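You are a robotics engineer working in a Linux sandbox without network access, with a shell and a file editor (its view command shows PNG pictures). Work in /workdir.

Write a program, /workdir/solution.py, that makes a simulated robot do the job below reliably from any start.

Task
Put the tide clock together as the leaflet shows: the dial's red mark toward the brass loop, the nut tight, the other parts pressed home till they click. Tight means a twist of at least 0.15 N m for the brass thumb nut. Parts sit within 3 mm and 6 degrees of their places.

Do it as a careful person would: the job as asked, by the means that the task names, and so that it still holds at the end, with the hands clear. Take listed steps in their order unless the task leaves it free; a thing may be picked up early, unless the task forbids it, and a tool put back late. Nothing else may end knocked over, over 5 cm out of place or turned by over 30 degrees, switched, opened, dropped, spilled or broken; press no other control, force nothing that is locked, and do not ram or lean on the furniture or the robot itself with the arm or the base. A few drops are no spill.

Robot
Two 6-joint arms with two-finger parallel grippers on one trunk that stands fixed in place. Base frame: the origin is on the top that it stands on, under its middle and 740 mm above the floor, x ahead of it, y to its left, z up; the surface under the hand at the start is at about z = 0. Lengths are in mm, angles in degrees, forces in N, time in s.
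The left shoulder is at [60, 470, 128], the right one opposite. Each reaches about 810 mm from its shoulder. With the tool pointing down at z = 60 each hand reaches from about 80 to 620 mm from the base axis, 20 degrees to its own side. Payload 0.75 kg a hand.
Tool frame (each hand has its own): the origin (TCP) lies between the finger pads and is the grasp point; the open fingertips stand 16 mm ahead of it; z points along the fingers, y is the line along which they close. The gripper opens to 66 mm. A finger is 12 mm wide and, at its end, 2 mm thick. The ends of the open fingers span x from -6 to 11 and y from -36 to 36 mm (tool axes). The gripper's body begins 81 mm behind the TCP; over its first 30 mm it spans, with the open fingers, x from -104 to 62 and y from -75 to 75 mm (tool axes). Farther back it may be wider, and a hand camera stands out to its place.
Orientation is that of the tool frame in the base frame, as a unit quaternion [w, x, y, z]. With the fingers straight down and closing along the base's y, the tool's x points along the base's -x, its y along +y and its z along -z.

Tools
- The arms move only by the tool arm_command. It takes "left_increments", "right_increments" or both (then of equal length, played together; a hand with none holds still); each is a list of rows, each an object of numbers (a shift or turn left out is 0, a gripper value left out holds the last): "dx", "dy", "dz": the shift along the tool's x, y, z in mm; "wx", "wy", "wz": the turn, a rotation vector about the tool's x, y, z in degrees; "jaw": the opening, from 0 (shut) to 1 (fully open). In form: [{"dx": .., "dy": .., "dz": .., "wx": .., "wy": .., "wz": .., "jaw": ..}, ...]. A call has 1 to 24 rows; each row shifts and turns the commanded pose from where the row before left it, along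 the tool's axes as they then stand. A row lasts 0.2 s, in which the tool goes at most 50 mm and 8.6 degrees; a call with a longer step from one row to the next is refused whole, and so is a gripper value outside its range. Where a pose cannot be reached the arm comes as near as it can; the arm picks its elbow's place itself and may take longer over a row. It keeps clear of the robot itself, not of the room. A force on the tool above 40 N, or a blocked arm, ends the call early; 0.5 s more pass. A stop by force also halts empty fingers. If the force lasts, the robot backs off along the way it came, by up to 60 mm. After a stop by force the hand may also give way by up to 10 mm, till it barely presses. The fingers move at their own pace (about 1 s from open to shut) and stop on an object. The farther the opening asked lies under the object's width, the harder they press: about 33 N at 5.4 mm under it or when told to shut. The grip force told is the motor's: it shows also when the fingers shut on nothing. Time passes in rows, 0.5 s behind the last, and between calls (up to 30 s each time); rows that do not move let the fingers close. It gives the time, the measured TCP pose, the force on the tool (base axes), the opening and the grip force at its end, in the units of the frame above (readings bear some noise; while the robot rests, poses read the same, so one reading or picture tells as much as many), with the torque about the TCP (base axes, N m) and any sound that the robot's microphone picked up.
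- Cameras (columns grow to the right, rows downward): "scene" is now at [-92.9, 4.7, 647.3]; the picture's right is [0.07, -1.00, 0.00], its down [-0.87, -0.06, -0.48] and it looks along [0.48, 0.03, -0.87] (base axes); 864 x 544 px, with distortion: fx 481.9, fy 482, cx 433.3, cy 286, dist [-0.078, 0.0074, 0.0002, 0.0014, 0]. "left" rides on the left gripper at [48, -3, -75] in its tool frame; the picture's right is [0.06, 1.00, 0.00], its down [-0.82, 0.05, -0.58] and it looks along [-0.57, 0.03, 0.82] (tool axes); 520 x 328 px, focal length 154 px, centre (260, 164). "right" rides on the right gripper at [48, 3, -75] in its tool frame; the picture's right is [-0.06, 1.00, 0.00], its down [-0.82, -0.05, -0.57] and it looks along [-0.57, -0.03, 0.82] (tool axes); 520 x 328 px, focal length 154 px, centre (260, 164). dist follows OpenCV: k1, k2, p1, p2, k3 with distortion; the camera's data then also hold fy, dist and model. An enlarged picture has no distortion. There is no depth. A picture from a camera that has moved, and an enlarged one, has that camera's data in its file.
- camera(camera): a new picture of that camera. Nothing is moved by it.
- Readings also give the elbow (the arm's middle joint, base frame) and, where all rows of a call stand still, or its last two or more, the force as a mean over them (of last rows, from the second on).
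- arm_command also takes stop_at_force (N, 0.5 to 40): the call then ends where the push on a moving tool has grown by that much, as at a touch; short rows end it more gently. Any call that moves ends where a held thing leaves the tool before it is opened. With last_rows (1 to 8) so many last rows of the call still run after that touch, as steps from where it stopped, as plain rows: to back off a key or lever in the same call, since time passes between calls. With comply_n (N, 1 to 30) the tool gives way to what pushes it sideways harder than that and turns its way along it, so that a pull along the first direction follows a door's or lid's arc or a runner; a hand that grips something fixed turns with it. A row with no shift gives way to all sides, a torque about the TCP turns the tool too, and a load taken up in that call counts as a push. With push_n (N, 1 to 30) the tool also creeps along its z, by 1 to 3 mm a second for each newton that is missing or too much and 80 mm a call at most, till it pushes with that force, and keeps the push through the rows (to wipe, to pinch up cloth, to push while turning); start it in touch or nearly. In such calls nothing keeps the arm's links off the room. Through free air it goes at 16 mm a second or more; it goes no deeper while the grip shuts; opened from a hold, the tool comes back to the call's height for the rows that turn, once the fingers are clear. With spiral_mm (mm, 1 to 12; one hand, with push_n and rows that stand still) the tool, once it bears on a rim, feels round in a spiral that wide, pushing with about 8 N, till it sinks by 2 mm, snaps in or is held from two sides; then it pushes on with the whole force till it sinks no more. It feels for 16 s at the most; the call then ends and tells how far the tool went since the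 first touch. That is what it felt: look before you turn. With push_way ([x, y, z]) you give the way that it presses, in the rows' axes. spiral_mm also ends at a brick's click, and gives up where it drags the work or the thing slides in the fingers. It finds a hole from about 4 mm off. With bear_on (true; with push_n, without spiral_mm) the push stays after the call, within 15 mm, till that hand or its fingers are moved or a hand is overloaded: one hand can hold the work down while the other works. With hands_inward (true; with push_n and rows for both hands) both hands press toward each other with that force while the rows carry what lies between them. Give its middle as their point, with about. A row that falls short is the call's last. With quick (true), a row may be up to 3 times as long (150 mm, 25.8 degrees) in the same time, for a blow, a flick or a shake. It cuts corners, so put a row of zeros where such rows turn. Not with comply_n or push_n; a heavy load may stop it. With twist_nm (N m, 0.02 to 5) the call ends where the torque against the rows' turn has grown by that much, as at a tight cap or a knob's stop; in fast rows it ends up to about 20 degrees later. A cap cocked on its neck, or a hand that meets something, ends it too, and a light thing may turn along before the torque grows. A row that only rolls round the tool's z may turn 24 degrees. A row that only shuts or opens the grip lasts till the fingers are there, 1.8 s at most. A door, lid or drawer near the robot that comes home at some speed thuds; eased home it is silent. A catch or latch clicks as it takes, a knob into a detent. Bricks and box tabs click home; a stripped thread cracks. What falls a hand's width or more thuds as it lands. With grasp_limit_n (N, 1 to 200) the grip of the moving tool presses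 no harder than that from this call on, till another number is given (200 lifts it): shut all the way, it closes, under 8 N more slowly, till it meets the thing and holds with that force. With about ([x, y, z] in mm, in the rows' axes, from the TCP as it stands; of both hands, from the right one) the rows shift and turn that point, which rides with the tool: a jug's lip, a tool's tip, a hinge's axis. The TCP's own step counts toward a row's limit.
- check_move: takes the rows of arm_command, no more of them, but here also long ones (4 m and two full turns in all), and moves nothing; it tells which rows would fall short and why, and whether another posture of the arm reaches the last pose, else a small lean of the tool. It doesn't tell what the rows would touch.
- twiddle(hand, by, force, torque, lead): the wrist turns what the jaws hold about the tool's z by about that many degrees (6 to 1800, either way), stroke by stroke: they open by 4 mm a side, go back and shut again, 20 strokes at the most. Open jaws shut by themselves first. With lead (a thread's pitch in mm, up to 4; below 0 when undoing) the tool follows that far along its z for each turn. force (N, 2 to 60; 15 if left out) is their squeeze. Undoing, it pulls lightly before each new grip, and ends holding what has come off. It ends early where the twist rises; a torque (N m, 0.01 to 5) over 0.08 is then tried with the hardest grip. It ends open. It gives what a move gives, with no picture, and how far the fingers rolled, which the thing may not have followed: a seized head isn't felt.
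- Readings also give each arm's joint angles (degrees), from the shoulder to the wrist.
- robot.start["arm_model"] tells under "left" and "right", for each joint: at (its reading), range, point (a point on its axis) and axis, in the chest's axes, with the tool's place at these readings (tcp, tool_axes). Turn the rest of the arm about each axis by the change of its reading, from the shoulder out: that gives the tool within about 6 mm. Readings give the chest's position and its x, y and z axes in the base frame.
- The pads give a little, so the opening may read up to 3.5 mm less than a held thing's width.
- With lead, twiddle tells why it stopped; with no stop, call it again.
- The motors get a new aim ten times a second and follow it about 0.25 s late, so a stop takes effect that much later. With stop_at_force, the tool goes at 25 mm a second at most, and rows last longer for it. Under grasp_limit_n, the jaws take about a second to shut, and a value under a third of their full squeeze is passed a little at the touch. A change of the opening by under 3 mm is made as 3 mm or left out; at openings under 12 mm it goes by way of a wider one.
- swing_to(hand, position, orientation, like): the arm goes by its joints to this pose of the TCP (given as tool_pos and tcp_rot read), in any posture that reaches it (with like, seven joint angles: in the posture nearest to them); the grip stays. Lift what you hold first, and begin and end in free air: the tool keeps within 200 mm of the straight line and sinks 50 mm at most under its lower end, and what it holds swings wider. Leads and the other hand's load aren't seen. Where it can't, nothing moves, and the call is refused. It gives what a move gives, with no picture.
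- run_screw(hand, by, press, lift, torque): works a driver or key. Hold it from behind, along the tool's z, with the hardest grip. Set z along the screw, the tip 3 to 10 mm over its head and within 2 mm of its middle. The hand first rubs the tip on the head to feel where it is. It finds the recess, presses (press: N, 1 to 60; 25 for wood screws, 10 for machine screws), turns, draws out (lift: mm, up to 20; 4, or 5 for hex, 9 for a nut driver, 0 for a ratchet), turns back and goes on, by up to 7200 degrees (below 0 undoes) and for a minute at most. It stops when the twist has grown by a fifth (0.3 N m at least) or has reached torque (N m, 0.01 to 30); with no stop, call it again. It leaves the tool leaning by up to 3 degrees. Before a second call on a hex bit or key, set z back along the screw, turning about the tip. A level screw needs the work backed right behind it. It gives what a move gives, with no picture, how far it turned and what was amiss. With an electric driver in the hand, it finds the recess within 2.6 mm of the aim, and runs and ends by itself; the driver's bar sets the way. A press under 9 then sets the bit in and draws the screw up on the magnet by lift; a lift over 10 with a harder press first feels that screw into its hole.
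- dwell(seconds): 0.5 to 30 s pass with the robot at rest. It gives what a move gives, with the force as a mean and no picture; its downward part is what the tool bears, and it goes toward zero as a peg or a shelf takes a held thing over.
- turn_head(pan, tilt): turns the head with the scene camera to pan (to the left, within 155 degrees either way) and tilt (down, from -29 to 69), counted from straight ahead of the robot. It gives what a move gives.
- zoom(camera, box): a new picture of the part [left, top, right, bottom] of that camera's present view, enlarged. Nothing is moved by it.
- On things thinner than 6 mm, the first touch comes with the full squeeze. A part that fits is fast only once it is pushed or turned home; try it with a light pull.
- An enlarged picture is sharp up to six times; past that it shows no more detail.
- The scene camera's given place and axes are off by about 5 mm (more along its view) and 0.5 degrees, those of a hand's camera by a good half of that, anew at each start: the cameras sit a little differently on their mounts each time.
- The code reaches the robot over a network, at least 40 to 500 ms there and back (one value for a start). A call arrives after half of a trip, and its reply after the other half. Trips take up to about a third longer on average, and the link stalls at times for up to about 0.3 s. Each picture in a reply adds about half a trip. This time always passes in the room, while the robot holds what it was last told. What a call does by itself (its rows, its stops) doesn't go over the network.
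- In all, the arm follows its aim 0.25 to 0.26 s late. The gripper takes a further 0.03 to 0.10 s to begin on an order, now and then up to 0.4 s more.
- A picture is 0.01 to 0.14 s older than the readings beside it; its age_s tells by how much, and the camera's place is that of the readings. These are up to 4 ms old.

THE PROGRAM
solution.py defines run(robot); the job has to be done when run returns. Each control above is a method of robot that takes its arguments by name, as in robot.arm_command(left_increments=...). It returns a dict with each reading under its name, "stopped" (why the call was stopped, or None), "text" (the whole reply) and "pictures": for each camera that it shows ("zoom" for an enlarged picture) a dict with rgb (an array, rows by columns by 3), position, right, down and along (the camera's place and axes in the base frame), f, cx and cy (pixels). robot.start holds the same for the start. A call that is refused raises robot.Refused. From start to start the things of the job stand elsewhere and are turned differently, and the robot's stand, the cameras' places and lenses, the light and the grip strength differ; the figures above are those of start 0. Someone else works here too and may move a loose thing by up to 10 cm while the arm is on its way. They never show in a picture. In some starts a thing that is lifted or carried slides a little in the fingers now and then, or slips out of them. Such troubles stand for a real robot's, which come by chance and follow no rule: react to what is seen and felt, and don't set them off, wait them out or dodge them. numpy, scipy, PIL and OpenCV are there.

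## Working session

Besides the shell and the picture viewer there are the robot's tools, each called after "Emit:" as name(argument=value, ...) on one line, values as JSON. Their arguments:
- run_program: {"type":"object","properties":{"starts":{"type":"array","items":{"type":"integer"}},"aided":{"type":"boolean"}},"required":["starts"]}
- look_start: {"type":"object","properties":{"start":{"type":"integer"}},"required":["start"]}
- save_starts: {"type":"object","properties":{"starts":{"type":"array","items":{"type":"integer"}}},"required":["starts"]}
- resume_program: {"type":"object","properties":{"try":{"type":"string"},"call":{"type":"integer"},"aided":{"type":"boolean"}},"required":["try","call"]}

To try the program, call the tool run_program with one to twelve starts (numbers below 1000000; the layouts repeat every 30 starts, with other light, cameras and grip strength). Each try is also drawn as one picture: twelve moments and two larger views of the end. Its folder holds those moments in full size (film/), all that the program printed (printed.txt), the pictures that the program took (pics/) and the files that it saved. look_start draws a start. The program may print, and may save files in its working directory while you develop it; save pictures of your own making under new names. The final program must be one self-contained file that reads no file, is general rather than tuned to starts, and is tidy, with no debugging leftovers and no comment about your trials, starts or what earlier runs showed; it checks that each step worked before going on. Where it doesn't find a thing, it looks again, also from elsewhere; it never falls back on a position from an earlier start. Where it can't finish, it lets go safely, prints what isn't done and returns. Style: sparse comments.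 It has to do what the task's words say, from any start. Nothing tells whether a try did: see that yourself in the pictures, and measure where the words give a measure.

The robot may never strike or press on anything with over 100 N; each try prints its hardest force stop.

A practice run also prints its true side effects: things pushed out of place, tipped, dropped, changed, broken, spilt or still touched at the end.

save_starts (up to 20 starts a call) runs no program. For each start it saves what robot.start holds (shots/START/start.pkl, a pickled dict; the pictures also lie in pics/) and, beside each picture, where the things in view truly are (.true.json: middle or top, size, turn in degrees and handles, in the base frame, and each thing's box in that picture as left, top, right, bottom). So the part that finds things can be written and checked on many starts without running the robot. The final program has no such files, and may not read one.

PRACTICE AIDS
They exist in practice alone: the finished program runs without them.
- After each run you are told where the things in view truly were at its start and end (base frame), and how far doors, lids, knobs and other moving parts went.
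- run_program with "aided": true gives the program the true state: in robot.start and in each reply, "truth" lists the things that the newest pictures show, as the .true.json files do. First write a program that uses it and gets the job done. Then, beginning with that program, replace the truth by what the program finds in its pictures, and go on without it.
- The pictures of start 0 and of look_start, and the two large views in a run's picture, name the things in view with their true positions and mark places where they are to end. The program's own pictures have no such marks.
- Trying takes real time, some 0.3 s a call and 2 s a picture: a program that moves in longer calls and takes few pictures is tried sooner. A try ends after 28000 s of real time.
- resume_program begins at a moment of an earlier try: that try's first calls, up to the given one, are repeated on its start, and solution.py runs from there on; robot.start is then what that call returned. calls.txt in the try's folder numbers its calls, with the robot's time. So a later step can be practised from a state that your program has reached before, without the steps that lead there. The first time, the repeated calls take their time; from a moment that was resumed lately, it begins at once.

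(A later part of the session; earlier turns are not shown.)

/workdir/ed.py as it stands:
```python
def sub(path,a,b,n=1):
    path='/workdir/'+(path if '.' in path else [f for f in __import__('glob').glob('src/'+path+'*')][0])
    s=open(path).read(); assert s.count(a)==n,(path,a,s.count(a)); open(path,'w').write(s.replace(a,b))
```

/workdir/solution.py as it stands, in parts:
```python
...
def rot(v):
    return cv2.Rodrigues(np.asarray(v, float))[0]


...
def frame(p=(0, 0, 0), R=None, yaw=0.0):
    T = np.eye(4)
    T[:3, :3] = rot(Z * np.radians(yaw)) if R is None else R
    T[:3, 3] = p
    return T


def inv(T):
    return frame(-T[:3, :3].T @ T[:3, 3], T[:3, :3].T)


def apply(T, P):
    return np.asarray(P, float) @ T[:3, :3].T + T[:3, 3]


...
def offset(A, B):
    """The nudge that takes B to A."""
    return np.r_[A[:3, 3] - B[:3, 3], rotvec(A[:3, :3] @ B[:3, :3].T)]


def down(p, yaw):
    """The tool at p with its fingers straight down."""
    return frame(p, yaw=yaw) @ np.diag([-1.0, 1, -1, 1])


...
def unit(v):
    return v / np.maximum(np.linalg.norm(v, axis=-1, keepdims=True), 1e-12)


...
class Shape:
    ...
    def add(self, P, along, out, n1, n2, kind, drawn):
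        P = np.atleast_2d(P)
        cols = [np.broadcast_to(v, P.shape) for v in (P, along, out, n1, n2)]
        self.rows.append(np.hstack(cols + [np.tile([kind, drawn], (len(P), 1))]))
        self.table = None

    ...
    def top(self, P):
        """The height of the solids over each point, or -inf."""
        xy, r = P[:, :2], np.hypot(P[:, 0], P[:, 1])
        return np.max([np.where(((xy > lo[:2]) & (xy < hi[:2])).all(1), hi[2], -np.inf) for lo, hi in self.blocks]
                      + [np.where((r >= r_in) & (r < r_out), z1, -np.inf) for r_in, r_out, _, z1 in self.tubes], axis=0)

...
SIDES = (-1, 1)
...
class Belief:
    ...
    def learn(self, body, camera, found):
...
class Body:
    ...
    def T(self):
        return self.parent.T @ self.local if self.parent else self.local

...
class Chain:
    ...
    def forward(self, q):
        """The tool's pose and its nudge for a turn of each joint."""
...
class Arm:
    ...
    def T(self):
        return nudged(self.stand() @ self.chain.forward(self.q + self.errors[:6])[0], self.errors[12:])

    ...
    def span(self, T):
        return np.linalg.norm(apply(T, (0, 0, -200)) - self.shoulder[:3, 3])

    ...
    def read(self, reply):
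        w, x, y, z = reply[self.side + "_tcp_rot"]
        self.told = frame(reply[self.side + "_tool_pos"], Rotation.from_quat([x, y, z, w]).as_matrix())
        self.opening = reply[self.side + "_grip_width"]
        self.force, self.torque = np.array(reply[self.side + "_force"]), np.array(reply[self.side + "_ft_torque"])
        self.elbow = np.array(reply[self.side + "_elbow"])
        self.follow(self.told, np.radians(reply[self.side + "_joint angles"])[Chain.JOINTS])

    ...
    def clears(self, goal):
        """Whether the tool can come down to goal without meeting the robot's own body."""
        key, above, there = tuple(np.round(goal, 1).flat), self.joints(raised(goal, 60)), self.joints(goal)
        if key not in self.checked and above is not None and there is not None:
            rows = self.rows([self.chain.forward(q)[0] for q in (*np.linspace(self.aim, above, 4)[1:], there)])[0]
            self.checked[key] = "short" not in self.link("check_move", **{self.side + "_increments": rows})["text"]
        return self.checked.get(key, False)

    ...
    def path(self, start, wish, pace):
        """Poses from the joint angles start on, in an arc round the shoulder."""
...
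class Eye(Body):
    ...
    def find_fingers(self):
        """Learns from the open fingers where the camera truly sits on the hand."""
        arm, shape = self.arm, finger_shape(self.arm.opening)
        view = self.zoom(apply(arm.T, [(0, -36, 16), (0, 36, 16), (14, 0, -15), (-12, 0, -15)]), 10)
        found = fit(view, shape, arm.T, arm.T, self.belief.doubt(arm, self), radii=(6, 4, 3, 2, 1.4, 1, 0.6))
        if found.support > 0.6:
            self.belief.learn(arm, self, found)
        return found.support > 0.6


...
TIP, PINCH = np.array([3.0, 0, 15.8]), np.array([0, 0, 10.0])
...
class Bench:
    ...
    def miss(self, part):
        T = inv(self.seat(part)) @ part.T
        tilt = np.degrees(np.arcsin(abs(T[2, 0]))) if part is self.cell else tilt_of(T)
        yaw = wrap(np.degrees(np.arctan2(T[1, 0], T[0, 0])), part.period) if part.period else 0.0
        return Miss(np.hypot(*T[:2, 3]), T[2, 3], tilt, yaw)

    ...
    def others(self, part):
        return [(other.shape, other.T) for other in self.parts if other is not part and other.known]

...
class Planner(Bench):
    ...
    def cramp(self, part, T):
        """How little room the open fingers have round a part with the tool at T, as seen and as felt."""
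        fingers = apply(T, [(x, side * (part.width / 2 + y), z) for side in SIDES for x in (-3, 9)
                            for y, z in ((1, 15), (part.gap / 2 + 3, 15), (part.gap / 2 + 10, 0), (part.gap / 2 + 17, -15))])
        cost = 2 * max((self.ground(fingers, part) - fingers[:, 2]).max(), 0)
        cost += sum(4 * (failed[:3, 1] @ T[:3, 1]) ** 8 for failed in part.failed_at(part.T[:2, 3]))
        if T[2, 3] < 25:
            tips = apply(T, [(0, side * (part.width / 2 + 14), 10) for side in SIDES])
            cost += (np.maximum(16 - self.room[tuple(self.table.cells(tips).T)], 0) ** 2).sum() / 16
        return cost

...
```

```bash
cd /workdir && cat build.py && python3 - <<'E'
exec(open('ed.py').read())
sub('g_','''            self.belief.learn(arm, self, found)
        return found.support > 0.6
''','''            self.belief.learn(arm, self, found)
''')
E
cat > build.py <<'E'
import sys,glob
parts=[open(f).read().strip('\n') for f in sorted(glob.glob('/workdir/src/*.py'))]
text='\n\n\n'.join(parts)+'\n'
for f in sys.argv[1:]: text+='\n\n'+open(f).read()
open('/workdir/solution.py','w').write(text)
E
sed -i '/^def _ff/,/^Eye.find_fingers=_ff/d' dbg.py; python3 build.py; python3 -c "import solution"; awk 'length>125' solution.py | wc -l; awk 'length>120' solution.py | wc -l; awk 'length>125 {print NR": "length}' solution.py | head -30; grep -n "^ *#" solution.py
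```

```text
import sys,glob
s=''.join(open(f).read() for f in sorted(glob.glob('/workdir/src/*.py')))
for f in sys.argv[1:]: s+='\n\n'+open(f).read()
open('/workdir/solution.py','w').write(s); compile(s,'s','exec')
4
11
833: 129
848: 132
881: 128
1390: 127
79:# ---------------------------------------------------------------- edge models
81:# What the inner side of an edge looks like beside its outer side.
181:# ---------------------------------------------------------------- the kit's outlines
182:# Each frame lies under the part's axis, the cell's on it. The loop, the red mark and the
183:# hand's tip lie toward +y, the cell's gold end toward +x.
308:# ---------------------------------------------------------------- pictures
541:# ---------------------------------------------------------------- what is where
624:# ---------------------------------------------------------------- arms
704:        # Errors of the joints' zeros, of the shoulder's pose, and what strays with the posture.
947:# ---------------------------------------------------------------- the parts
1105:# ---------------------------------------------------------------- looking
1231:            # A slip has to be borne out the more, the poorer the fit is, and most so if it is sideways.
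1239:        # Held over its brackets, the movement is black on black.
1365:# ---------------------------------------------------------------- planning
1464:# ---------------------------------------------------------------- handling
1548:            # The dial is loose until the nut holds it, so it is checked again.
1648:# ---------------------------------------------------------------- the job
```

```bash
cd /workdir && awk 'length>120 {print NR": "$0}' solution.py
```

```text
157:             r = np.linalg.norm(P[:, :2] + np.linspace(near, far, 3 + int((z1 - z0) / 1.5))[..., None] * ray[:, :2], axis=-1)
833:             poses.append(frame(hub + (r * np.cos(angle), r * np.sin(angle), z), self.chain.forward(start + s * wish)[0][:3, :3]))
843:         self.aim = start + wish + np.linalg.lstsq(self.chain.forward(start + wish)[1], offset(end, path[-1]), rcond=None)[0]
848:             self.lag += 0.8 * (np.where(way, off + way * self.PLAY, np.clip(self.lag, off - self.PLAY, off + self.PLAY)) - self.lag)
881:             if np.hypot(*miss[:2]) < within + 0.03 * n and abs(miss[2]) < height and np.linalg.norm(miss[3:]) < np.radians(1.5):
954:     return down(np.add(p, Z * 5 * abs(np.sin(np.radians(lean)))), yaw) @ frame(R=rot(-Y * np.radians(lean))) @ frame(-TIP)
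1142:         return part.known and miss.aside < 2.5 and abs(miss.height) < part.rest + 2 and miss.tilt < 5 and abs(miss.yaw) < 3.5
1177:         return np.max([np.zeros(len(P))] + [shape.top(apply(inv(T), P)) + T[2, 3] for shape, T in self.others(part)], axis=0)
1390:         return ((roll - twist) / 120) ** 2 + (roll / 160) ** 8 + (max(arm.span(T) - 560, 0) / 20) ** 2 + np.square(crowd).sum()
1397:         return next((cost for room, cost in ((10, 0), (4, 6), (0, 20)) if arm.clears(frame(room * unit(way)) @ T)), np.inf)
1402:                             for y, z in ((1, 15), (part.gap / 2 + 3, 15), (part.gap / 2 + 10, 0), (part.gap / 2 + 17, -15))])
```

```bash
cd /workdir && python3 - <<'E'
exec(open('ed.py').read())
sub('b_','''            r = np.linalg.norm(P[:, :2] + np.linspace(near, far, 3 + int((z1 - z0) / 1.5))[..., None] * ray[:, :2], axis=-1)
''','''            along = np.linspace(near, far, 3 + int((z1 - z0) / 1.5))[..., None]
            r = np.linalg.norm(P[:, :2] + along * ray[:, :2], axis=-1)
''')
sub('f_','''            poses.append(frame(hub + (r * np.cos(angle), r * np.sin(angle), z), self.chain.forward(start + s * wish)[0][:3, :3]))
''','''            R = self.chain.forward(start + s * wish)[0][:3, :3]
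            poses.append(frame(hub + (r * np.cos(angle), r * np.sin(angle), z), R))
''')
sub('f_','''        self.aim = start + wish + np.linalg.lstsq(self.chain.forward(start + wish)[1], offset(end, path[-1]), rcond=None)[0]
''','''        rounding = np.linalg.lstsq(self.chain.forward(start + wish)[1], offset(end, path[-1]), rcond=None)[0]
        self.aim = start + wish + rounding
''')
sub('f_','''            self.lag += 0.8 * (np.where(way, off + way * self.PLAY, np.clip(self.lag, off - self.PLAY, off + self.PLAY)) - self.lag)
''','''            lag = np.where(way, off + way * self.PLAY, np.clip(self.lag, off - self.PLAY, off + self.PLAY))
            self.lag += 0.8 * (lag - self.lag)
''')
sub('f_','''            if np.hypot(*miss[:2]) < within + 0.03 * n and abs(miss[2]) < height and np.linalg.norm(miss[3:]) < np.radians(1.5):
''','''            square = np.linalg.norm(miss[3:]) < np.radians(1.5)
            if square and np.hypot(*miss[:2]) < within + 0.03 * n and abs(miss[2]) < height:
''')
sub('g_','''    return down(np.add(p, Z * 5 * abs(np.sin(np.radians(lean)))), yaw) @ frame(R=rot(-Y * np.radians(lean))) @ frame(-TIP)
''','''    lean = np.radians(lean)
    return down(np.add(p, Z * 5 * abs(np.sin(lean))), yaw) @ frame(R=rot(-Y * lean)) @ frame(-TIP)
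''')
sub('h_','''        return part.known and miss.aside < 2.5 and abs(miss.height) < part.rest + 2 and miss.tilt < 5 and abs(miss.yaw) < 3.5
''','''        square = miss.tilt < 5 and abs(miss.yaw) < 3.5
        return part.known and square and miss.aside < 2.5 and abs(miss.height) < part.rest + 2
''')
sub('h_','''        return np.max([np.zeros(len(P))] + [shape.top(apply(inv(T), P)) + T[2, 3] for shape, T in self.others(part)], axis=0)
''','''        tops = [shape.top(apply(inv(T), P)) + T[2, 3] for shape, T in self.others(part)]
        return np.max([np.zeros(len(P))] + tops, axis=0)
''')
sub('i_','''        return ((roll - twist) / 120) ** 2 + (roll / 160) ** 8 + (max(arm.span(T) - 560, 0) / 20) ** 2 + np.square(crowd).sum()
''','''        stretch = max(arm.span(T) - 560, 0) / 20
        return ((roll - twist) / 120) ** 2 + (roll / 160) ** 8 + stretch ** 2 + np.square(crowd).sum()
''')
sub('i_','''        return next((cost for room, cost in ((10, 0), (4, 6), (0, 20)) if arm.clears(frame(room * unit(way)) @ T)), np.inf)
''','''        costs = (cost for room, cost in ((10, 0), (4, 6), (0, 20)) if arm.clears(frame(room * unit(way)) @ T))
        return next(costs, np.inf)
''')
sub('i_','''        fingers = apply(T, [(x, side * (part.width / 2 + y), z) for side in SIDES for x in (-3, 9)
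                            for y, z in ((1, 15), (part.gap / 2 + 3, 15), (part.gap / 2 + 10, 0), (part.gap / 2 + 17, -15))])
''','''        profile = (1, 15), (part.gap / 2 + 3, 15), (part.gap / 2 + 10, 0), (part.gap / 2 + 17, -15)
        fingers = apply(T, [(x, side * (part.width / 2 + y), z) for side in SIDES for x in (-3, 9) for y, z in profile])
''')
E
python3 build.py; awk 'length>120' solution.py | wc -l; python3 build.py dbg.py inj.py; python3 -c "import ast;ast.parse(open('solution.py').read())"
```

```text
0
```

Emit:
run_program(starts=[240,242,243,244,247,252,254,255])

```text
start 240: the program ran to its end; ended at 302 s after 247 calls; force stops 0; side effects: tide works is still touched; picture: runs/048_start240/film.png
truly, at the start (base frame, mm): tide clock case middle [371.0, 64.0, 21.0], turned -87.0 degrees; tide dial middle [378.0, 294.0, 6.0], turned -119.0 degrees; clock cell middle [201.0, 32.0, 7.0], turned 15.0 degrees; clock movement middle [200.0, 293.0, 23.0], turned 37.0 degrees; brass thumb nut middle [216.0, 166.0, 4.0], turned -1.0 degrees; red clock hand middle [118.0, -179.0, 6.0], turned -65.0 degrees; blue clock rim middle [376.0, -156.0, 9.0], turned -80.0 degrees; cell cradle middle [205.0, -65.0, 7.0], turned -90.0 degrees; leaflet middle [589.0, 70.0, 133.0], turned -90.0 degrees; white sleeve middle [310.0, -340.0, 11.0], turned -90.0 degrees; green hopper middle [405.0, -325.0, 25.0], turned -90.0 degrees; grounds tray middle [210.0, -359.0, 19.0], turned -180.0 degrees; cone burr middle [320.0, -420.0, 13.0], turned -90.0 degrees; ring burr middle [410.0, -420.0, 10.0], turned -90.0 degrees
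truly, at the end (base frame, mm): tide clock case middle [371.0, 64.0, 21.0], turned -87.0 degrees; tide dial middle [378.0, 294.0, 6.0], turned -119.0 degrees; clock cell middle [406.0, 66.0, 20.0], turned -86.0 degrees; clock movement middle [152.0, 14.0, 113.0], turned -100.0 degrees; brass thumb nut middle [216.0, 166.0, 4.0], turned -1.0 degrees; red clock hand middle [118.0, -179.0, 6.0], turned -65.0 degrees; blue clock rim middle [376.0, -156.0, 9.0], turned -80.0 degrees; cell cradle middle [205.0, -65.0, 7.0], turned -90.0 degrees; grounds tray middle [210.0, -359.0, 19.0], turned -180.0 degrees; white sleeve middle [310.0, -340.0, 11.0], turned -90.0 degrees; cone burr middle [320.0, -420.0, 13.0], turned -90.0 degrees; green hopper middle [405.0, -325.0, 25.0], turned -90.0 degrees; ring burr middle [410.0, -420.0, 10.0], turned -90.0 degrees; table mill box middle [370.0, -540.0, 95.0], turned -90.0 degrees; leaflet middle [589.0, 70.0, 133.0], turned -90.0 degrees
undone ['movement', 'dial', 'nut', 'hand', 'rim']

start 242: the program ran to its end; ended at 822 s after 749 calls; force stops 0; side effects: none; picture: runs/048_start242/film.png
truly, at the start (base frame, mm): tide clock case middle [382.0, 109.0, 21.0], turned 65.0 degrees; tide dial middle [505.0, 340.0, 6.0], turned -77.0 degrees; clock cell middle [180.0, 127.0, 7.0], turned -14.0 degrees; clock movement middle [181.0, -7.0, 23.0], turned 127.0 degrees; brass thumb nut middle [143.0, 243.0, 4.0], turned 0.0 degrees; red clock hand middle [171.0, -200.0, 6.0], turned -89.0 degrees; blue clock rim middle [396.0, -141.0, 9.0], turned -88.0 degrees; cell cradle middle [255.0, -115.0, 7.0], turned -90.0 degrees; leaflet middle [635.0, -15.0, 133.0], turned -90.0 degrees; green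 hopper middle [455.0, -375.0, 25.0], turned -90.0 degrees; white sleeve middle [360.0, -390.0, 11.0], turned -90.0 degrees; grounds tray middle [260.0, -409.0, 19.0], turned -180.0 degrees
truly, at the end (base frame, mm): tide clock case middle [319.0, 138.0, 21.0], turned 67.0 degrees; tide dial middle [334.0, 132.0, 35.0], turned 67.0 degrees; brass thumb nut middle [333.0, 132.0, 45.0], turned 132.0 degrees; red clock hand middle [316.0, 139.0, 57.0], turned 67.0 degrees; blue clock rim middle [333.0, 132.0, 45.0], turned -92.0 degrees; grounds tray middle [260.0, -409.0, 19.0], turned -180.0 degrees; white sleeve middle [360.0, -390.0, 11.0], turned -90.0 degrees; cell cradle middle [255.0, -115.0, 7.0], turned -90.0 degrees; cone burr middle [370.0, -470.0, 13.0], turned -90.0 degrees; green hopper middle [455.0, -375.0, 25.0], turned -90.0 degrees; ring burr middle [460.0, -470.0, 10.0], turned -90.0 degrees; table mill box middle [420.0, -590.0, 95.0], turned -90.0 degrees
undone []

start 243: the program ran to its end; ended at 1137 s after 950 calls; force stops 11, the hardest at 51 N; side effects: none; picture: runs/048_start243/film.png
truly, at the start (base frame, mm): tide clock case middle [348.0, 89.0, 21.0], turned -81.0 degrees; tide dial middle [380.0, 390.0, 6.0], turned 22.0 degrees; clock cell middle [119.0, 189.0, 7.0], turned -149.0 degrees; clock movement middle [286.0, 242.0, 23.0], turned -140.0 degrees; brass thumb nut middle [99.0, -3.0, 4.0], turned -82.0 degrees; red clock hand middle [148.0, -189.0, 6.0], turned 86.0 degrees; blue clock rim middle [341.0, -163.0, 9.0], turned -84.0 degrees; cell cradle middle [205.0, -65.0, 7.0], turned -90.0 degrees; leaflet middle [589.0, 70.0, 133.0], turned -90.0 degrees; green hopper middle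 [405.0, -325.0, 25.0], turned -90.0 degrees; white sleeve middle [310.0, -340.0, 11.0], turned -90.0 degrees; grounds tray middle [210.0, -359.0, 19.0], turned -180.0 degrees; cone burr middle [320.0, -420.0, 13.0], turned -90.0 degrees; ring burr middle [410.0, -420.0, 10.0], turned -90.0 degrees
truly, at the end (base frame, mm): tide clock case middle [381.0, 17.0, 21.0], turned -82.0 degrees; tide dial middle [366.0, 14.0, 35.0], turned -82.0 degrees; clock movement middle [366.0, 15.0, 35.0], turned -172.0 degrees; brass thumb nut middle [366.0, 15.0, 45.0], turned -24.0 degrees; red clock hand middle [385.0, 17.0, 57.0], turned -83.0 degrees; blue clock rim middle [366.0, 15.0, 45.0], turned -87.0 degrees; grounds tray middle [210.0, -359.0, 19.0], turned -180.0 degrees; white sleeve middle [310.0, -340.0, 11.0], turned -90.0 degrees; cone burr middle [320.0, -420.0, 13.0], turned -90.0 degrees; green hopper middle [405.0, -325.0, 25.0], turned -90.0 degrees; ring burr middle [410.0, -420.0, 10.0], turned -90.0 degrees; cell cradle middle [205.0, -65.0, 7.0], turned -90.0 degrees; table mill box middle [370.0, -540.0, 95.0], turned -90.0 degrees
undone []

start 244: the program ran to its end; ended at 1069 s after 734 calls; force stops 0; side effects: none; picture: runs/048_start244/film.png
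truly, at the start (base frame, mm): tide clock case middle [343.0, 142.0, 21.0], turned -105.0 degrees; tide dial middle [261.0, 505.0, 6.0], turned -48.0 degrees; clock cell middle [276.0, 358.0, 7.0], turned -88.0 degrees; clock movement middle [350.0, 347.0, 23.0], turned 108.0 degrees; brass thumb nut middle [111.0, 271.0, 4.0], turned 174.0 degrees; red clock hand middle [118.0, 32.0, 6.0], turned 166.0 degrees; blue clock rim middle [343.0, -116.0, 9.0], turned 89.0 degrees; table mill box middle [370.0, -490.0, 95.0], turned -90.0 degrees; ring burr middle [410.0, -370.0, 10.0], turned -90.0 degrees; leaflet middle [589.0, -490.0, 133.0], turned -90.0 degrees; cone burr middle [320.0, -370.0, 13.0], turned -90.0 degrees; green hopper middle [405.0, -275.0, 25.0], turned -90.0 degrees; black crank middle [330.0, -653.0, 11.0], turned -90.0 degrees; white sleeve middle [310.0, -290.0, 11.0], turned -90.0 degrees; grounds tray middle [210.0, -309.0, 19.0], turned -180.0 degrees
truly, at the end (base frame, mm): tide clock case middle [340.0, 146.0, 21.0], turned -106.0 degrees; tide dial middle [325.0, 150.0, 35.0], turned -107.0 degrees; clock cell middle [374.0, 136.0, 21.0], turned -105.0 degrees; clock movement middle [325.0, 150.0, 35.0], turned 75.0 degrees; brass thumb nut middle [325.0, 150.0, 45.0], turned 129.0 degrees; red clock hand middle [344.0, 145.0, 57.0], turned -105.0 degrees; blue clock rim middle [325.0, 150.0, 45.0], turned 77.0 degrees; grounds tray middle [210.0, -309.0, 19.0], turned -180.0 degrees; white sleeve middle [310.0, -290.0, 11.0], turned -90.0 degrees; cone burr middle [320.0, -370.0, 13.0], turned -90.0 degrees; green hopper middle [405.0, -275.0, 25.0], turned -90.0 degrees; table mill box middle [370.0, -490.0, 95.0], turned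 -90.0 degrees; ring burr middle [410.0, -370.0, 10.0], turned -90.0 degrees; cell cradle middle [205.0, -15.0, 7.0], turned -90.0 degrees
undone []

start 247: the program ran to its end; ended at 1052 s after 856 calls; force stops 0; side effects: none; picture: runs/048_start247/film.png
truly, at the start (base frame, mm): tide clock case middle [361.0, 85.0, 21.0], turned -94.0 degrees; tide dial middle [335.0, 306.0, 6.0], turned -140.0 degrees; clock cell middle [158.0, 34.0, 7.0], turned -124.0 degrees; clock movement middle [131.0, 199.0, 23.0], turned -166.0 degrees; brass thumb nut middle [81.0, 105.0, 4.0], turned -92.0 degrees; red clock hand middle [66.0, -83.0, 6.0], turned 98.0 degrees; blue clock rim middle [374.0, -148.0, 9.0], turned -87.0 degrees; cell cradle middle [205.0, -65.0, 7.0], turned -90.0 degrees; leaflet middle [589.0, 70.0, 133.0], turned -90.0 degrees; green hopper middle [405.0, -325.0, 25.0], turned -90.0 degrees; white sleeve middle [310.0, -340.0, 11.0], turned -90.0 degrees; grounds tray middle [210.0, -359.0, 19.0], turned -180.0 degrees; cone burr middle [320.0, -420.0, 13.0], turned -90.0 degrees; ring burr middle [410.0, -420.0, 10.0], turned -90.0 degrees
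truly, at the end (base frame, mm): tide clock case middle [357.0, 89.0, 21.0], turned -95.0 degrees; tide dial middle [343.0, 90.0, 35.0], turned -95.0 degrees; brass thumb nut middle [342.0, 90.0, 45.0], turned -171.0 degrees; red clock hand middle [361.0, 89.0, 57.0], turned -95.0 degrees; blue clock rim middle [342.0, 90.0, 45.0], turned -96.0 degrees; grounds tray middle [210.0, -359.0, 19.0], turned -180.0 degrees; white sleeve middle [310.0, -340.0, 11.0], turned -90.0 degrees; cone burr middle [320.0, -420.0, 13.0], turned -90.0 degrees; green hopper middle [405.0, -325.0, 25.0], turned -90.0 degrees; ring burr middle [410.0, -420.0, 10.0], turned -90.0 degrees; cell cradle middle [205.0, -65.0, 7.0], turned -90.0 degrees; table mill box middle [370.0, -540.0, 95.0], turned -90.0 degrees
undone []

start 252: the program ran to its end; ended at 833 s after 646 calls; force stops 0; side effects: none; picture: runs/048_start252/film.png
truly, at the start (base frame, mm): tide clock case middle [390.0, 23.0, 21.0], turned -91.0 degrees; tide dial middle [440.0, 243.0, 6.0], turned 176.0 degrees; clock cell middle [108.0, -168.0, 7.0], turned -60.0 degrees; clock movement middle [142.0, 172.0, 23.0], turned 93.0 degrees; brass thumb nut middle [279.0, 269.0, 4.0], turned -31.0 degrees; red clock hand middle [148.0, -24.0, 6.0], turned -112.0 degrees; blue clock rim middle [399.0, -200.0, 9.0], turned -113.0 degrees; cell cradle middle [255.0, -115.0, 7.0], turned -90.0 degrees; white sleeve middle [360.0, -390.0, 11.0], turned -90.0 degrees; green hopper middle [455.0, -375.0, 25.0], turned -90.0 degrees; grounds tray middle [260.0, -409.0, 19.0], turned -180.0 degrees; leaflet middle [639.0, 20.0, 133.0], turned -90.0 degrees; cone burr middle [370.0, -470.0,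 13.0], turned -90.0 degrees; ring burr middle [460.0, -470.0, 10.0], turned -90.0 degrees
truly, at the end (base frame, mm): tide clock case middle [390.0, 26.0, 21.0], turned -91.0 degrees; tide dial middle [375.0, 25.0, 35.0], turned -91.0 degrees; brass thumb nut middle [375.0, 26.0, 45.0], turned 43.0 degrees; red clock hand middle [394.0, 26.0, 57.0], turned -91.0 degrees; blue clock rim middle [375.0, 26.0, 45.0], turned -105.0 degrees; grounds tray middle [260.0, -409.0, 19.0], turned -180.0 degrees; white sleeve middle [360.0, -390.0, 11.0], turned -90.0 degrees; cell cradle middle [255.0, -115.0, 7.0], turned -90.0 degrees; cone burr middle [370.0, -470.0, 13.0], turned -90.0 degrees; green hopper middle [455.0, -375.0, 25.0], turned -90.0 degrees; ring burr middle [460.0, -470.0, 10.0], turned -90.0 degrees; table mill box middle [420.0, -590.0, 95.0], turned -90.0 degrees
undone []

start 254: the program ran to its end; ended at 915 s after 678 calls; force stops 0; side effects: none; picture: runs/048_start254/film.png
truly, at the start (base frame, mm): tide clock case middle [408.0, 17.0, 21.0], turned -91.0 degrees; tide dial middle [348.0, 351.0, 6.0], turned 18.0 degrees; clock cell middle [314.0, 162.0, 7.0], turned 3.0 degrees; clock movement middle [234.0, -23.0, 23.0], turned -94.0 degrees; brass thumb nut middle [177.0, 352.0, 4.0], turned 6.0 degrees; red clock hand middle [149.0, -220.0, 6.0], turned 104.0 degrees; blue clock rim middle [415.0, -184.0, 9.0], turned -86.0 degrees; cell cradle middle [255.0, -115.0, 7.0], turned -90.0 degrees; leaflet middle [626.0, 34.0, 133.0], turned -91.0 degrees; white sleeve middle [360.0, -390.0, 11.0], turned -90.0 degrees; grounds tray middle [260.0, -409.0, 19.0], turned -180.0 degrees; green hopper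 middle [455.0, -375.0, 25.0], turned -90.0 degrees
truly, at the end (base frame, mm): tide clock case middle [406.0, 22.0, 21.0], turned -90.0 degrees; tide dial middle [392.0, 22.0, 35.0], turned -90.0 degrees; clock cell middle [442.0, 22.0, 20.0], turned -90.0 degrees; clock movement middle [391.0, 22.0, 35.0], turned 180.0 degrees; brass thumb nut middle [391.0, 22.0, 45.0], turned 162.0 degrees; red clock hand middle [410.0, 22.0, 57.0], turned -90.0 degrees; blue clock rim middle [391.0, 22.0, 45.0], turned -89.0 degrees; grounds tray middle [260.0, -409.0, 19.0], turned -180.0 degrees; white sleeve middle [360.0, -390.0, 11.0], turned -90.0 degrees; cell cradle middle [255.0, -115.0, 7.0], turned -90.0 degrees; cone burr middle [370.0, -470.0, 13.0], turned -90.0 degrees; green hopper middle [455.0, -375.0, 25.0], turned -90.0 degrees; ring burr middle [460.0, -470.0, 10.0], turned -90.0 degrees; table mill box middle [420.0, -590.0, 95.0], turned -90.0 degrees
undone []

start 255: the program ran to its end; ended at 2338 s after 1403 calls; force stops 0; side effects: none; picture: runs/048_start255/film.png
truly, at the start (base frame, mm): tide clock case middle [345.0, 91.0, 21.0], turned -94.0 degrees; tide dial middle [358.0, 368.0, 6.0], turned 135.0 degrees; clock cell middle [169.0, 19.0, 7.0], turned 108.0 degrees; clock movement middle [88.0, 313.0, 23.0], turned -86.0 degrees; brass thumb nut middle [134.0, 114.0, 4.0], turned -27.0 degrees; red clock hand middle [102.0, -54.0, 6.0], turned 40.0 degrees; blue clock rim middle [369.0, -134.0, 9.0], turned 10.0 degrees; cell cradle middle [205.0, -65.0, 7.0], turned -90.0 degrees; green hopper middle [405.0, -325.0, 25.0], turned -90.0 degrees; white sleeve middle [310.0, -340.0, 11.0], turned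 -90.0 degrees; leaflet middle [589.0, 70.0, 133.0], turned -90.0 degrees; grounds tray middle [210.0, -359.0, 19.0], turned -180.0 degrees; cone burr middle [320.0, -420.0, 13.0], turned -90.0 degrees; ring burr middle [410.0, -420.0, 10.0], turned -90.0 degrees
truly, at the end (base frame, mm): tide clock case middle [328.0, 113.0, 21.0], turned -102.0 degrees; tide dial middle [314.0, 116.0, 35.0], turned -101.0 degrees; clock cell middle [363.0, 106.0, 21.0], turned -102.0 degrees; clock movement middle [314.0, 116.0, 35.0], turned -102.0 degrees; brass thumb nut middle [314.0, 116.0, 45.0], turned 96.0 degrees; red clock hand middle [332.0, 112.0, 57.0], turned -102.0 degrees; blue clock rim middle [314.0, 116.0, 45.0], turned 9.0 degrees; grounds tray middle [210.0, -359.0, 19.0], turned -180.0 degrees; white sleeve middle [310.0, -340.0, 11.0], turned -90.0 degrees; cone burr middle [320.0, -420.0, 13.0], turned -90.0 degrees; green hopper middle [405.0, -325.0, 25.0], turned -90.0 degrees; ring burr middle [410.0, -420.0, 10.0], turned -90.0 degrees; cell cradle middle [205.0, -65.0, 7.0], turned -90.0 degrees; table mill box middle [370.0, -540.0, 95.0], turned -90.0 degrees
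undone []
```

```bash
cd /workdir; for d in runs/048_start*; do echo "$d snaps $(grep -c 'heard.*snap' $d/log.txt)"; grep -E "^(cell|movement|dial|nut|hand|rim):|^the " $d/log.txt | cut -c1-130 | uniq -c | head -30; done
```

```text
runs/048_start240 snaps 1
      1 cell: INJECTED drop at [405.  65.  80.]
      1 movement: INJECTED drop at [354.  65.  71.]
     23 movement: the left arm has fallen short
      1 the movement could not be fitted
      3 the left arm has fallen short
runs/048_start242 snaps 4
      1 nut: INJECTED drop at [148. 242.  80.]
      1 hand: INJECTED drop at [ 158. -121.   71.]
      1 rim: INJECTED drop at [338. 134.  81.]
runs/048_start243 snaps 4
      1 cell: the case isn't where it was
      1 cell: INJECTED drop at [346.  41.  76.]
      1 cell: stopped in row 6 (left hand): the force on the tool passed its limit at 48 N (the readings are from after the stop); the com
      1 cell: stopped in row 6 (left hand): the force on the tool passed its limit at 50 N (the readings are from after the stop); the com
      2 cell: stopped in row 6 (left hand): the force on the tool passed its limit at 49 N (the readings are from after the stop); the com
      2 cell: stopped in row 6 (left hand): the force on the tool passed its limit at 48 N (the readings are from after the stop); the com
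      2 cell: stopped in row 6 (left hand): the force on the tool passed its limit at 51 N (the readings are from after the stop); the com
      1 cell: stopped in row 6 (left hand): the force on the tool passed its limit at 48 N (the readings are from after the stop); the com
      1 cell: stopped in row 6 (left hand): the force on the tool passed its limit at 49 N (the readings are from after the stop); the com
      1 cell: stopped in row 6 (left hand): the force on the tool passed its limit at 45 N (the readings are from after the stop); the com
      1 cell: the fingers don't get round the cell
      1 movement: INJECTED drop at [358.  67.  71.]
      1 dial: INJECTED drop at [373. 393.  76.]
      1 rim: INJECTED drop at [361. -10.  85.]
runs/048_start244 snaps 4
      1 cell: INJECTED drop at [369. 164.  76.]
      1 cell: the cell isn't where it was
      1 dial: INJECTED drop at [330. 149.  69.]
      1 nut: INJECTED drop at [327. 146.  72.]
      1 hand: INJECTED drop at [119.  49.  77.]
      1 rim: INJECTED drop at [334.  99.  93.]
runs/048_start247 snaps 4
      1 cell: INJECTED drop at [238.  34.  80.]
      1 cell: INJECTED drop at [154.  33.  85.]
      1 movement: INJECTED drop at [320.  92.  72.]
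      1 dial: INJECTED drop at [354. 201.  71.]
      1 nut: INJECTED drop at [270.  72.  76.]
      1 nut: the fingers don't get round the nut
      1 rim: INJECTED drop at [340.  88.  83.]
runs/048_start252 snaps 4
      1 cell: INJECTED drop at [201. -79.  77.]
      1 movement: INJECTED drop at [369.  19.  68.]
      1 nut: the fingers missed the nut
runs/048_start254 snaps 4
      1 nut: INJECTED drop at [323. 135.  69.]
      1 rim: stopped in row 6 (right hand): the held thing left the tool; the commanded pose is now the measured one
      1 rim: INJECTED drop at [ 398. -185.   69.]
runs/048_start255 snaps 4
      1 cell: the cell isn't where it was
      1 movement: INJECTED drop at [327.  89.  64.]
      1 movement: the fingers missed the movement
      1 movement: the movement isn't where it was
      3 movement: the fingers don't get round the movement
      1 movement: the right arm has fallen short
      1 movement: the fingers don't get round the movement
      1 hand: INJECTED drop at [269.  48.  77.]
     13 hand: the fingers don't get round the hand
```

```bash
cd /workdir && awk '/===== movement 2/,0' runs/048_start240/log.txt | grep -v "probe BAD\|check_move\|  step " | cut -c1-165 | head -70
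```

```text
===== movement 2
CHECKPOINT movement2 call 132
  ## locate movement call 136 t 165
  ## survey scene  movement call 137 t 165
    look 54 scene movement sup 0.62 mark -1.00 n 72 chi 4 [-1.0 0.8 0.1 | 7.7 8.5 0.7] at [250.  191.9  31.3] 69.2 tilt 123 probe 
    look 55 scene movement sup 1.00 mark -1.00 n 72 chi 2 [1.1 1.1 -2.1 | 1.5 -0.2 -1.6] at [258.8 183.6  29. ] 179.6 tilt 132 probe 
    look 56 scene movement sup 1.00 mark -1.00 n 72 chi 0 [0.7 0.3 -1.3 | -0.1 0.1 0.0] at [259.5 184.   27.7] 179.7 tilt 132  
  ## locate case call 141 t 165
    look 57 scene case sup 0.95 mark 0.97 n 376 chi 0 [0.0 0.0 0.0 | -0.0 -0.0 0.0] at [353.5  62.9   0. ] -86.8 tilt 0  
  ## bring movement call 142 t 165
    plan movement [260. 184.] -> [142.   4.] cost 2.2 left lean 36 48 twists [-74, -119] span 443
  ## pick left movement  call 142 t 165
    look 58 left movement sup 0.91 mark -1.00 n 74 chi 4 [-1.8 -0.9 3.4 | 0.2 0.1 0.2] at [257.8 183.1  31.2] -179.9 tilt 131  
    look 59 left movement sup 0.89 mark -1.00 n 74 chi 1 [-0.3 0.3 -0.1 | -0.0 0.0 0.1] at [257.4 183.3  30.9] -179.8 tilt 132  
    grasp movement 52.8 [-0.1 -0.3 0.5 | 0.0 0.1 -0.0]
    look 60 left movement sup 1.00 mark -1.00 n 46 chi 0 [0.0 -0.1 0.2 | -0.2 -0.0 0.1] at [254.6 184.9  43.8] 179.8 tilt 131  
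    held True [0.2 -0.0 -0.1 | 0.1 0.2 -0.0] w 52.8
  ## set_down left movement  call 166 t 205
    look 61 left movement sup 0.93 mark -1.00 n 46 chi 1 [0.3 -0.1 0.0 | 0.0 0.4 -0.2] at [137.5   8.   89.9] 79.8 tilt 48  
    held True [-0.2 0.0 0.2 | 0.2 0.4 0.1] w 52.8
    >> 172 arm_command left hand out of reach, approached as far as the arm can: row 3 (row 3: the arm would meet the robot's body; short by 11.0 mm and 0.0 degrees)
movement: the left arm has fallen short
===== movement 3
CHECKPOINT movement3 call 172
  ## set_down left movement  call 173 t 218
    >> 175 arm_command left hand out of reach, approached as far as the arm can: row 3 (row 3: the arm would meet the robot's body; short by 2.0 mm and 3.0 degrees)
movement: the left arm has fallen short
===== movement 4
CHECKPOINT movement4 call 175
  ## set_down left movement  call 176 t 222
    >> 178 arm_command left hand out of reach, approached as far as the arm can: row 3 (row 3: the arm would meet the robot's body; short by 2.0 mm and 3.0 degrees)
movement: the left arm has fallen short
===== movement 5
CHECKPOINT movement5 call 178
  ## set_down left movement  call 179 t 225
    >> 181 arm_command left hand out of reach, approached as far as the arm can: row 1 (row 1: the arm would meet the robot's body; short by 6.0 mm and 1.0 degrees)
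movement: the left arm has fallen short
===== movement 6
CHECKPOINT movement6 call 181
  ## set_down left movement  call 182 t 229
    >> 184 arm_command left hand out of reach, approached as far as the arm can: row 1 (row 1: the arm would meet the robot's body; short by 6.0 mm and 1.0 degrees)
movement: the left arm has fallen short
===== movement 7
CHECKPOINT movement7 call 184
  ## set_down left movement  call 185 t 232
    >> 187 arm_command left hand out of reach, approached as far as the arm can: row 1 (row 1: the arm would meet the robot's body; short by 8.0 mm and 1.0 degrees)
movement: the left arm has fallen short
===== movement 8
CHECKPOINT movement8 call 187
  ## set_down left movement  call 188 t 236
    >> 190 arm_command left hand out of reach, approached as far as the arm can: row 1 (row 1: the arm would meet the robot's body; short by 4.0 mm and 0.0 degrees)
movement: the left arm has fallen short
===== movement 9
CHECKPOINT movement9 call 190
  ## set_down left movement  call 191 t 239
    >> 193 arm_command left hand out of reach, approached as far as the arm can: row 1 (row 1: the arm would meet the robot's body; short by 4.0 mm and 1.0 degrees)
movement: the left arm has fallen short
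===== movement 10
CHECKPOINT movement10 call 193
  ## set_down left movement  call 194 t 242
    >> 196 arm_command left hand out of reach, approached as far as the arm can: row 1 (row 1: the arm would meet the robot's body; short by 5.0 mm and 1.0 degrees)
movement: the left arm has fallen short
===== movement 11
CHECKPOINT movement11 call 196
  ## set_down left movement  call 197 t 246
    >> 199 arm_command left hand out of reach, approached as far as the arm can: row 1 (row 1: the arm would meet the robot's body; short by 4.0 mm and 0.0 degrees)
movement: the left arm has fallen short
===== movement 12
CHECKPOINT movement12 call 199
  ## set_down left movement  call 200 t 249
```

```bash
cd /workdir && awk '/INJECTED/,/===== movement 1/' runs/048_start243/log.txt | grep -v "probe BAD\|check_move\|  plan " | cut -c1-190 | head -52; awk '/INJECTED/,/===== movement 1/' runs/048_start243/log.txt | grep "  plan " | head -3
```

```text
cell: INJECTED drop at [346.  41.  76.]
===== cell 3
CHECKPOINT cell3 call 66
  ## locate cell call 71 t 84
  ## survey scene  cell call 72 t 84
    look 37 scene cell sup 0.79 mark 0.88 n 82 chi 2 [-1.8 -0.4 1.4 | -0.7 0.5 -3.1] at [275.8  63.9   8.4] -124.2 tilt 1 probe 
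    look 42 scene cell sup 0.79 mark 0.85 n 82 chi 1 [-0.8 -0.2 1.4 | -0.3 0.2 -0.1] at [275.1  63.7   9.8] -124.3 tilt 1  
  ## locate case call 80 t 84
    look 43 scene case sup 0.96 mark 1.00 n 390 chi 0 [0.0 -0.0 0.0 | 0.0 -0.0 0.0] at [358.2  19.7   0. ] -81.7 tilt 0  
  ## bring cell call 81 t 84
  ## pick left cell  call 81 t 84
    look 44 left cell sup 0.80 mark 0.73 n 82 chi 6 [1.3 0.7 -2.8 | 0.8 -0.3 0.4] at [276.3  64.3   6.9] -123.8 tilt 0  
    look 45 left cell sup 0.92 mark 0.88 n 76 chi 4 [-0.2 -0.0 -0.1 | -0.4 -1.3 0.2] at [276.4  64.    7. ] -123.7 tilt 1  
      step 88 l [0.9 -2.8 20.1 | -0.5 -0.5 -0.0] z 51.9 F [-5.1  9.2 26.7]
      step 89 l [0.8 -2.8 20.1 | -0.8 -0.4 -0.0] z 51.9 F [-7.1 11.5 26.8]
      step 90 l [0.2 -1.6 2.7 | -0.0 0.0 -0.2] z 52.1 F [-2.1  0.7  2.7]
      step 91 l [0.2 -1.3 2.6 | 0.3 0.2 -0.2] z 52.1 F [-0.8  2.3  5.2]
      step 92 l [0.3 -1.4 2.8 | 0.5 0.3 -0.2] z 52.2 F [-2.3  2.   5.9]
    >> 93 arm_command stopped in row 6 (left hand): the force on the tool passed its limit at 48 N (the readings are from after the stop); the commanded pose is now the measured one
    grasp cell 18.7 [0.6 -2.3 33.2 | -0.9 -0.8 0.1]
cell: stopped in row 6 (left hand): the force on the tool passed its limit at 48 N (the readings are from after the stop); the commanded pose is now the measured one
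===== cell 4
CHECKPOINT cell4 call 93
  ## locate case call 97 t 112
    look 46 scene case sup 0.95 mark 0.94 n 390 chi 10 [0.2 -0.3 0.1 | 0.0 -0.0 -0.0] at [358.4  19.5   0.1] -81.7 tilt 0  
  ## bring cell call 98 t 112
  ## pick left cell  call 98 t 112
    look 47 left cell sup 0.77 mark 0.73 n 77 chi 1 [-0.2 -0.1 -0.1 | 0.1 0.0 0.0] at [276.4  64.    7. ] -123.8 tilt 1  
    look 48 left cell sup 0.91 mark 0.81 n 75 chi 1 [-0.0 -0.1 0.1 | 0.0 -0.2 0.0] at [276.6  64.    7.2] -123.7 tilt 1  
      step 105 l [-1.0 -2.5 20.0 | -1.1 -0.6 -0.1] z 51.9 F [-6.2  7.8 28. ]
      step 106 l [-1.0 -2.6 20.0 | -1.3 -0.6 -0.1] z 51.9 F [-5.9  8.  28.1]
      step 107 l [-1.4 -1.7 2.7 | -0.8 -0.7 -0.0] z 52.1 F [-1.2  0.5  3.6]
      step 108 l [-1.2 -1.6 2.6 | -0.8 -0.7 -0.0] z 52.0 F [-1.9  0.7  6.3]
    >> 109 arm_command stopped in row 6 (left hand): the force on the tool passed its limit at 50 N (the readings are from after the stop); the commanded pose is now the measured one
    grasp cell 19.2 [0.0 -2.6 33.0 | -1.5 -0.8 0.1]
cell: stopped in row 6 (left hand): the force on the tool passed its limit at 50 N (the readings are from after the stop); the commanded pose is now the measured one
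===== cell 5
CHECKPOINT cell5 call 109
  ## locate cell call 113 t 136
  ## survey scene  cell call 114 t 136
    look 49 scene cell sup 0.94 mark 0.88 n 82 chi 4 [-2.4 -0.3 2.0 | -0.3 0.2 3.0] at [275.5  64.    9. ] -123.7 tilt 0 probe 
    look 50 scene cell sup 0.96 mark 0.88 n 82 chi 2 [-0.9 -0.2 1.5 | -0.4 0.2 -0.3] at [274.6  63.8  10.5] -124.0 tilt 1  
  ## locate case call 116 t 136
    look 51 scene case sup 0.50 mark 0.69 n 390 chi 9 [0.2 -0.0 0.1 | 0.0 -0.0 -0.0] at [358.4  19.6   0.1] -81.7 tilt 0  
  ## bring cell call 117 t 136
  ## pick left cell  call 117 t 136
    look 52 left cell sup 0.76 mark 0.77 n 82 chi 5 [1.8 0.4 -3.6 | 0.4 -0.1 0.2] at [276.5  64.2   6.9] -123.8 tilt 0  
    look 53 left cell sup 0.93 mark 0.81 n 81 chi 2 [-0.2 0.1 0.1 | -0.3 -1.0 0.1] at [276.4  64.3   7.2] -123.8 tilt 1  
      step 124 l [-1.5 -3.5 19.9 | -0.9 -0.4 -0.2] z 52.0 F [-6.1  7.  24.1]
      step 125 l [-1.4 -3.6 19.9 | -1.0 -0.5 -0.1] z 51.9 F [-6.7  7.9 26.4]
      step 126 l [-1.4 -1.6 2.5 | -0.2 -0.5 -0.3] z 51.9 F [-1.2  1.4  3.8]
      step 127 l [-1.3 -1.7 2.5 | -0.1 -0.2 -0.2] z 51.9 F [-2.   3.1  4.4]
    plan cell [275.  64.] -> [408.  27.] cost 75.4 left lean 1 18 twists [62, 18] span 548
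    plan cell [275.  64.] -> [155.   8.] cost 75.4 left lean 1 0 twists [62, 5] span 488
    plan cell [275.  64.] -> [198.  35.] cost 75.4 left lean 1 0 twists [62, -9] span 473
```

```bash
cd /workdir && awk '/hand: INJECTED/,/===== rim 1/' runs/048_start255/log.txt | grep -v "probe BAD\|check_move" | awk '/  plan /{if(p++<1)print;next} /=====/{p=0} 1' | cut -c1-150 | head -48; awk '/hand: INJECTED/,/===== rim 1/' runs/048_start255/log.txt | grep "grasp hand\|## pick\|## set_down" | cut -c1-100
```

```text
hand: INJECTED drop at [269.  48.  77.]
===== hand 2
CHECKPOINT hand2 call 857
  ## locate hand call 862 t 1437
  ## survey scene  hand call 863 t 1437
    look 740 scene hand sup 0.66 mark 0.66 n 94 chi 19 [0.7 0.1 3.1 | 7.3 -22.5 -2.0] at [218.1  48.    3.1] 56.5 tilt 24 probe 
    look 743 scene hand sup 0.89 mark 0.89 n 93 chi 6 [-0.7 0.9 0.5 | -8.0 -8.6 -3.7] at [214.5  47.3  11.9] -143.7 tilt 168 probe 
    look 744 scene hand sup 0.77 mark 0.77 n 93 chi 0 [-0.1 0.0 0.1 | -0.1 -0.5 -0.1] at [214.4  47.3  12. ] -140.8 tilt 168  
  ## locate case call 866 t 1437
    look 745 scene dial sup 1.00 mark 1.00 n 151 chi 0 [0.0 0.0 0.0 | -0.0 -0.0 -0.0] at [307.2 102.5  28.9] -99.2 tilt 0  
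    look 746 scene case sup 0.94 mark 0.90 n 80 chi 1 [0.0 -0.0 -0.0 | 0.0 -0.0 -0.0] at [307.1 102.8   0. ] -99.9 tilt 0  
  ## bring hand call 867 t 1437
    plan hand [214.  47.] -> [ 136. -161.] cost 56.5 left lean 20 64 twists [-30, 96] span 546
  ## pick left hand  call 867 t 1437
    look 747 left hand sup 0.96 mark 0.96 n 94 chi 2 [-0.1 -0.4 1.1 | 0.3 0.5 0.2] at [214.3  46.9  13.1] -141.2 tilt 168  
    look 748 left hand sup 0.96 mark 0.96 n 94 chi 2 [-0.2 -0.1 0.5 | -0.0 -0.1 0.1] at [213.8  47.2  13.5] -140.6 tilt 168  
      step 874 l [-1.8 -2.2 4.9 | -0.6 0.1 -0.1] z 36.6 F [-1.2 -1.1  7.6]
      step 875 l [-1.8 -2.2 4.8 | -0.6 0.1 -0.1] z 36.5 F [-0.9 -0.4  8.9]
      step 876 l [-1.7 -2.1 2.5 | -0.6 0.1 -0.1] z 36.5 F [-0.1 -3.2  5.7]
      step 877 l [-1.8 -2.1 2.5 | -0.5 0.0 -0.1] z 36.5 F [-1.4 -1.4  4.7]
      step 878 l [-2.4 -2.9 17.1 | -1.1 -0.3 -0.2] z 35.7 F [-3.3 -0.1 20.6]
      step 879 l [-2.8 -3.8 15.4 | -1.4 -0.1 -0.1] z 34.0 F [-2.3  2.  18.7]
      step 880 l [-2.9 -3.9 15.3 | -1.4 -0.2 -0.2] z 33.9 F [-4.6  1.  20. ]
    grasp hand 26.7 [-2.9 -3.9 15.3 | -1.4 -0.2 -0.2]
hand: the fingers don't get round the hand
===== hand 3
CHECKPOINT hand3 call 880
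  ## locate case call 884 t 1474
    look 749 scene dial sup 1.00 mark 1.00 n 152 chi 1 [0.1 0.0 0.0 | 0.0 -0.0 0.0] at [307.3 102.5  29. ] -99.2 tilt 0  
    look 750 scene case sup 0.94 mark 0.89 n 79 chi 1 [0.1 0.0 0.0 | -0.0 -0.0 0.0] at [307.1 102.8   0. ] -99.9 tilt 0  
  ## bring hand call 885 t 1474
    plan hand [214.  47.] -> [ 136. -161.] cost 60.5 left lean 20 64 twists [-30, 96] span 546
  ## pick left hand  call 885 t 1474
    look 751 left hand sup 0.94 mark 0.94 n 94 chi 2 [0.4 -0.0 0.1 | 0.0 -0.0 -0.0] at [214.2  47.2  13.5] -140.5 tilt 168  
    look 752 left hand sup 0.96 mark 0.96 n 94 chi 2 [-0.0 -0.2 0.0 | -0.1 -0.0 0.0] at [213.8  47.   13.5] -141.5 tilt 168  
      step 892 l [-1.4 -1.9 6.6 | -0.6 -0.1 -0.2] z 36.9 F [-0.4 -2.1 14.2]
      step 893 l [-1.5 -2.0 6.5 | -0.6 -0.1 -0.3] z 36.8 F [-2.1  0.5 13.1]
      step 894 l [-1.6 -1.9 2.4 | -0.6 -0.0 -0.2] z 36.7 F [-0.6 -0.1  6.9]
      step 895 l [-1.6 -1.9 2.5 | -0.5 0.1 -0.2] z 36.7 F [-0.7 -0.3  7.2]
      step 896 l [-6.3 -7.2 11.1 | -1.6 -0.2 -0.9] z 28.4 F [-2.7 -3.5 15.7]
      step 897 l [-6.3 -7.3 10.9 | -1.4 -0.3 -0.5] z 28.2 F [-2.5 -1.9 15.8]
    grasp hand 26.1 [-6.3 -7.3 10.9 | -1.4 -0.3 -0.5]
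hand: the fingers don't get round the hand
===== hand 4
CHECKPOINT hand4 call 897
  ## locate hand call 901 t 1503
  ## survey scene  hand call 902 t 1503
    look 753 scene hand sup 0.80 mark 0.80 n 94 chi 18 [1.2 0.8 1.0 | 6.1 -24.0 -0.5] at [220.   46.4   1. ] 52.8 tilt 25 probe 
  ## pick left hand  call 867 t 1437
    grasp hand 26.7 [-2.9 -3.9 15.3 | -1.4 -0.2 -0.2]
  ## pick left hand  call 885 t 1474
    grasp hand 26.1 [-6.3 -7.3 10.9 | -1.4 -0.3 -0.5]
  ## pick left hand  call 905 t 1503
    grasp hand 26.7 [-3.1 -3.3 17.2 | -1.7 -0.4 -0.2]
  ## pick left hand  call 923 t 1538
    grasp hand 26.7 [-2.8 -3.8 16.7 | -1.4 -0.4 -0.3]
  ## pick left hand  call 940 t 1566
    grasp hand 26.1 [-6.8 -5.5 11.2 | -1.6 -0.1 -0.6]
  ## pick left hand  call 967 t 1596
    grasp hand 26.7 [-1.8 -2.0 17.8 | -1.1 -0.3 -0.1]
  ## pick left hand  call 986 t 1652
    grasp hand 26.1 [-5.7 -5.8 10.5 | -1.2 -0.2 -0.5]
  ## pick left hand  call 1004 t 1682
    grasp hand 26.1 [-6.4 -5.6 10.5 | -1.1 -0.2 -0.7]
  ## pick left hand  call 1032 t 1713
    grasp hand 26.4 [-5.9 -5.7 9.5 | -1.5 -0.1 -0.6]
  ## pick left hand  call 1050 t 1766
    grasp hand 26.4 [-6.1 -5.7 9.2 | -1.1 -0.2 -0.7]
  ## pick left hand  call 1069 t 1798
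    grasp hand 26.1 [-5.2 -5.1 10.6 | -1.2 -0.0 -0.4]
  ## pick left hand  call 1095 t 1826
    grasp hand 26.1 [-6.9 -7.0 7.5 | -1.1 -0.1 -0.9]
  ## pick left hand  call 1113 t 1882
    grasp hand 26.1 [-3.6 -2.0 1.2 | -0.1 0.2 -0.5]
  ## pick left hand  call 1138 t 1919
    grasp hand 13.9 [6.1 3.0 0.2 | 0.1 -0.4 0.7]
  ## set_down left hand  call 1174 t 1973
  ## pick right hand  call 1202 t 2023
    grasp hand 13.9 [0.4 0.5 0.2 | -1.1 0.3 -0.1]
  ## set_down right hand  call 1222 t 2061
  ## pick left hand  call 1251 t 2096
    grasp hand 13.9 [0.3 1.3 -0.4 | 1.0 0.0 0.1]
```

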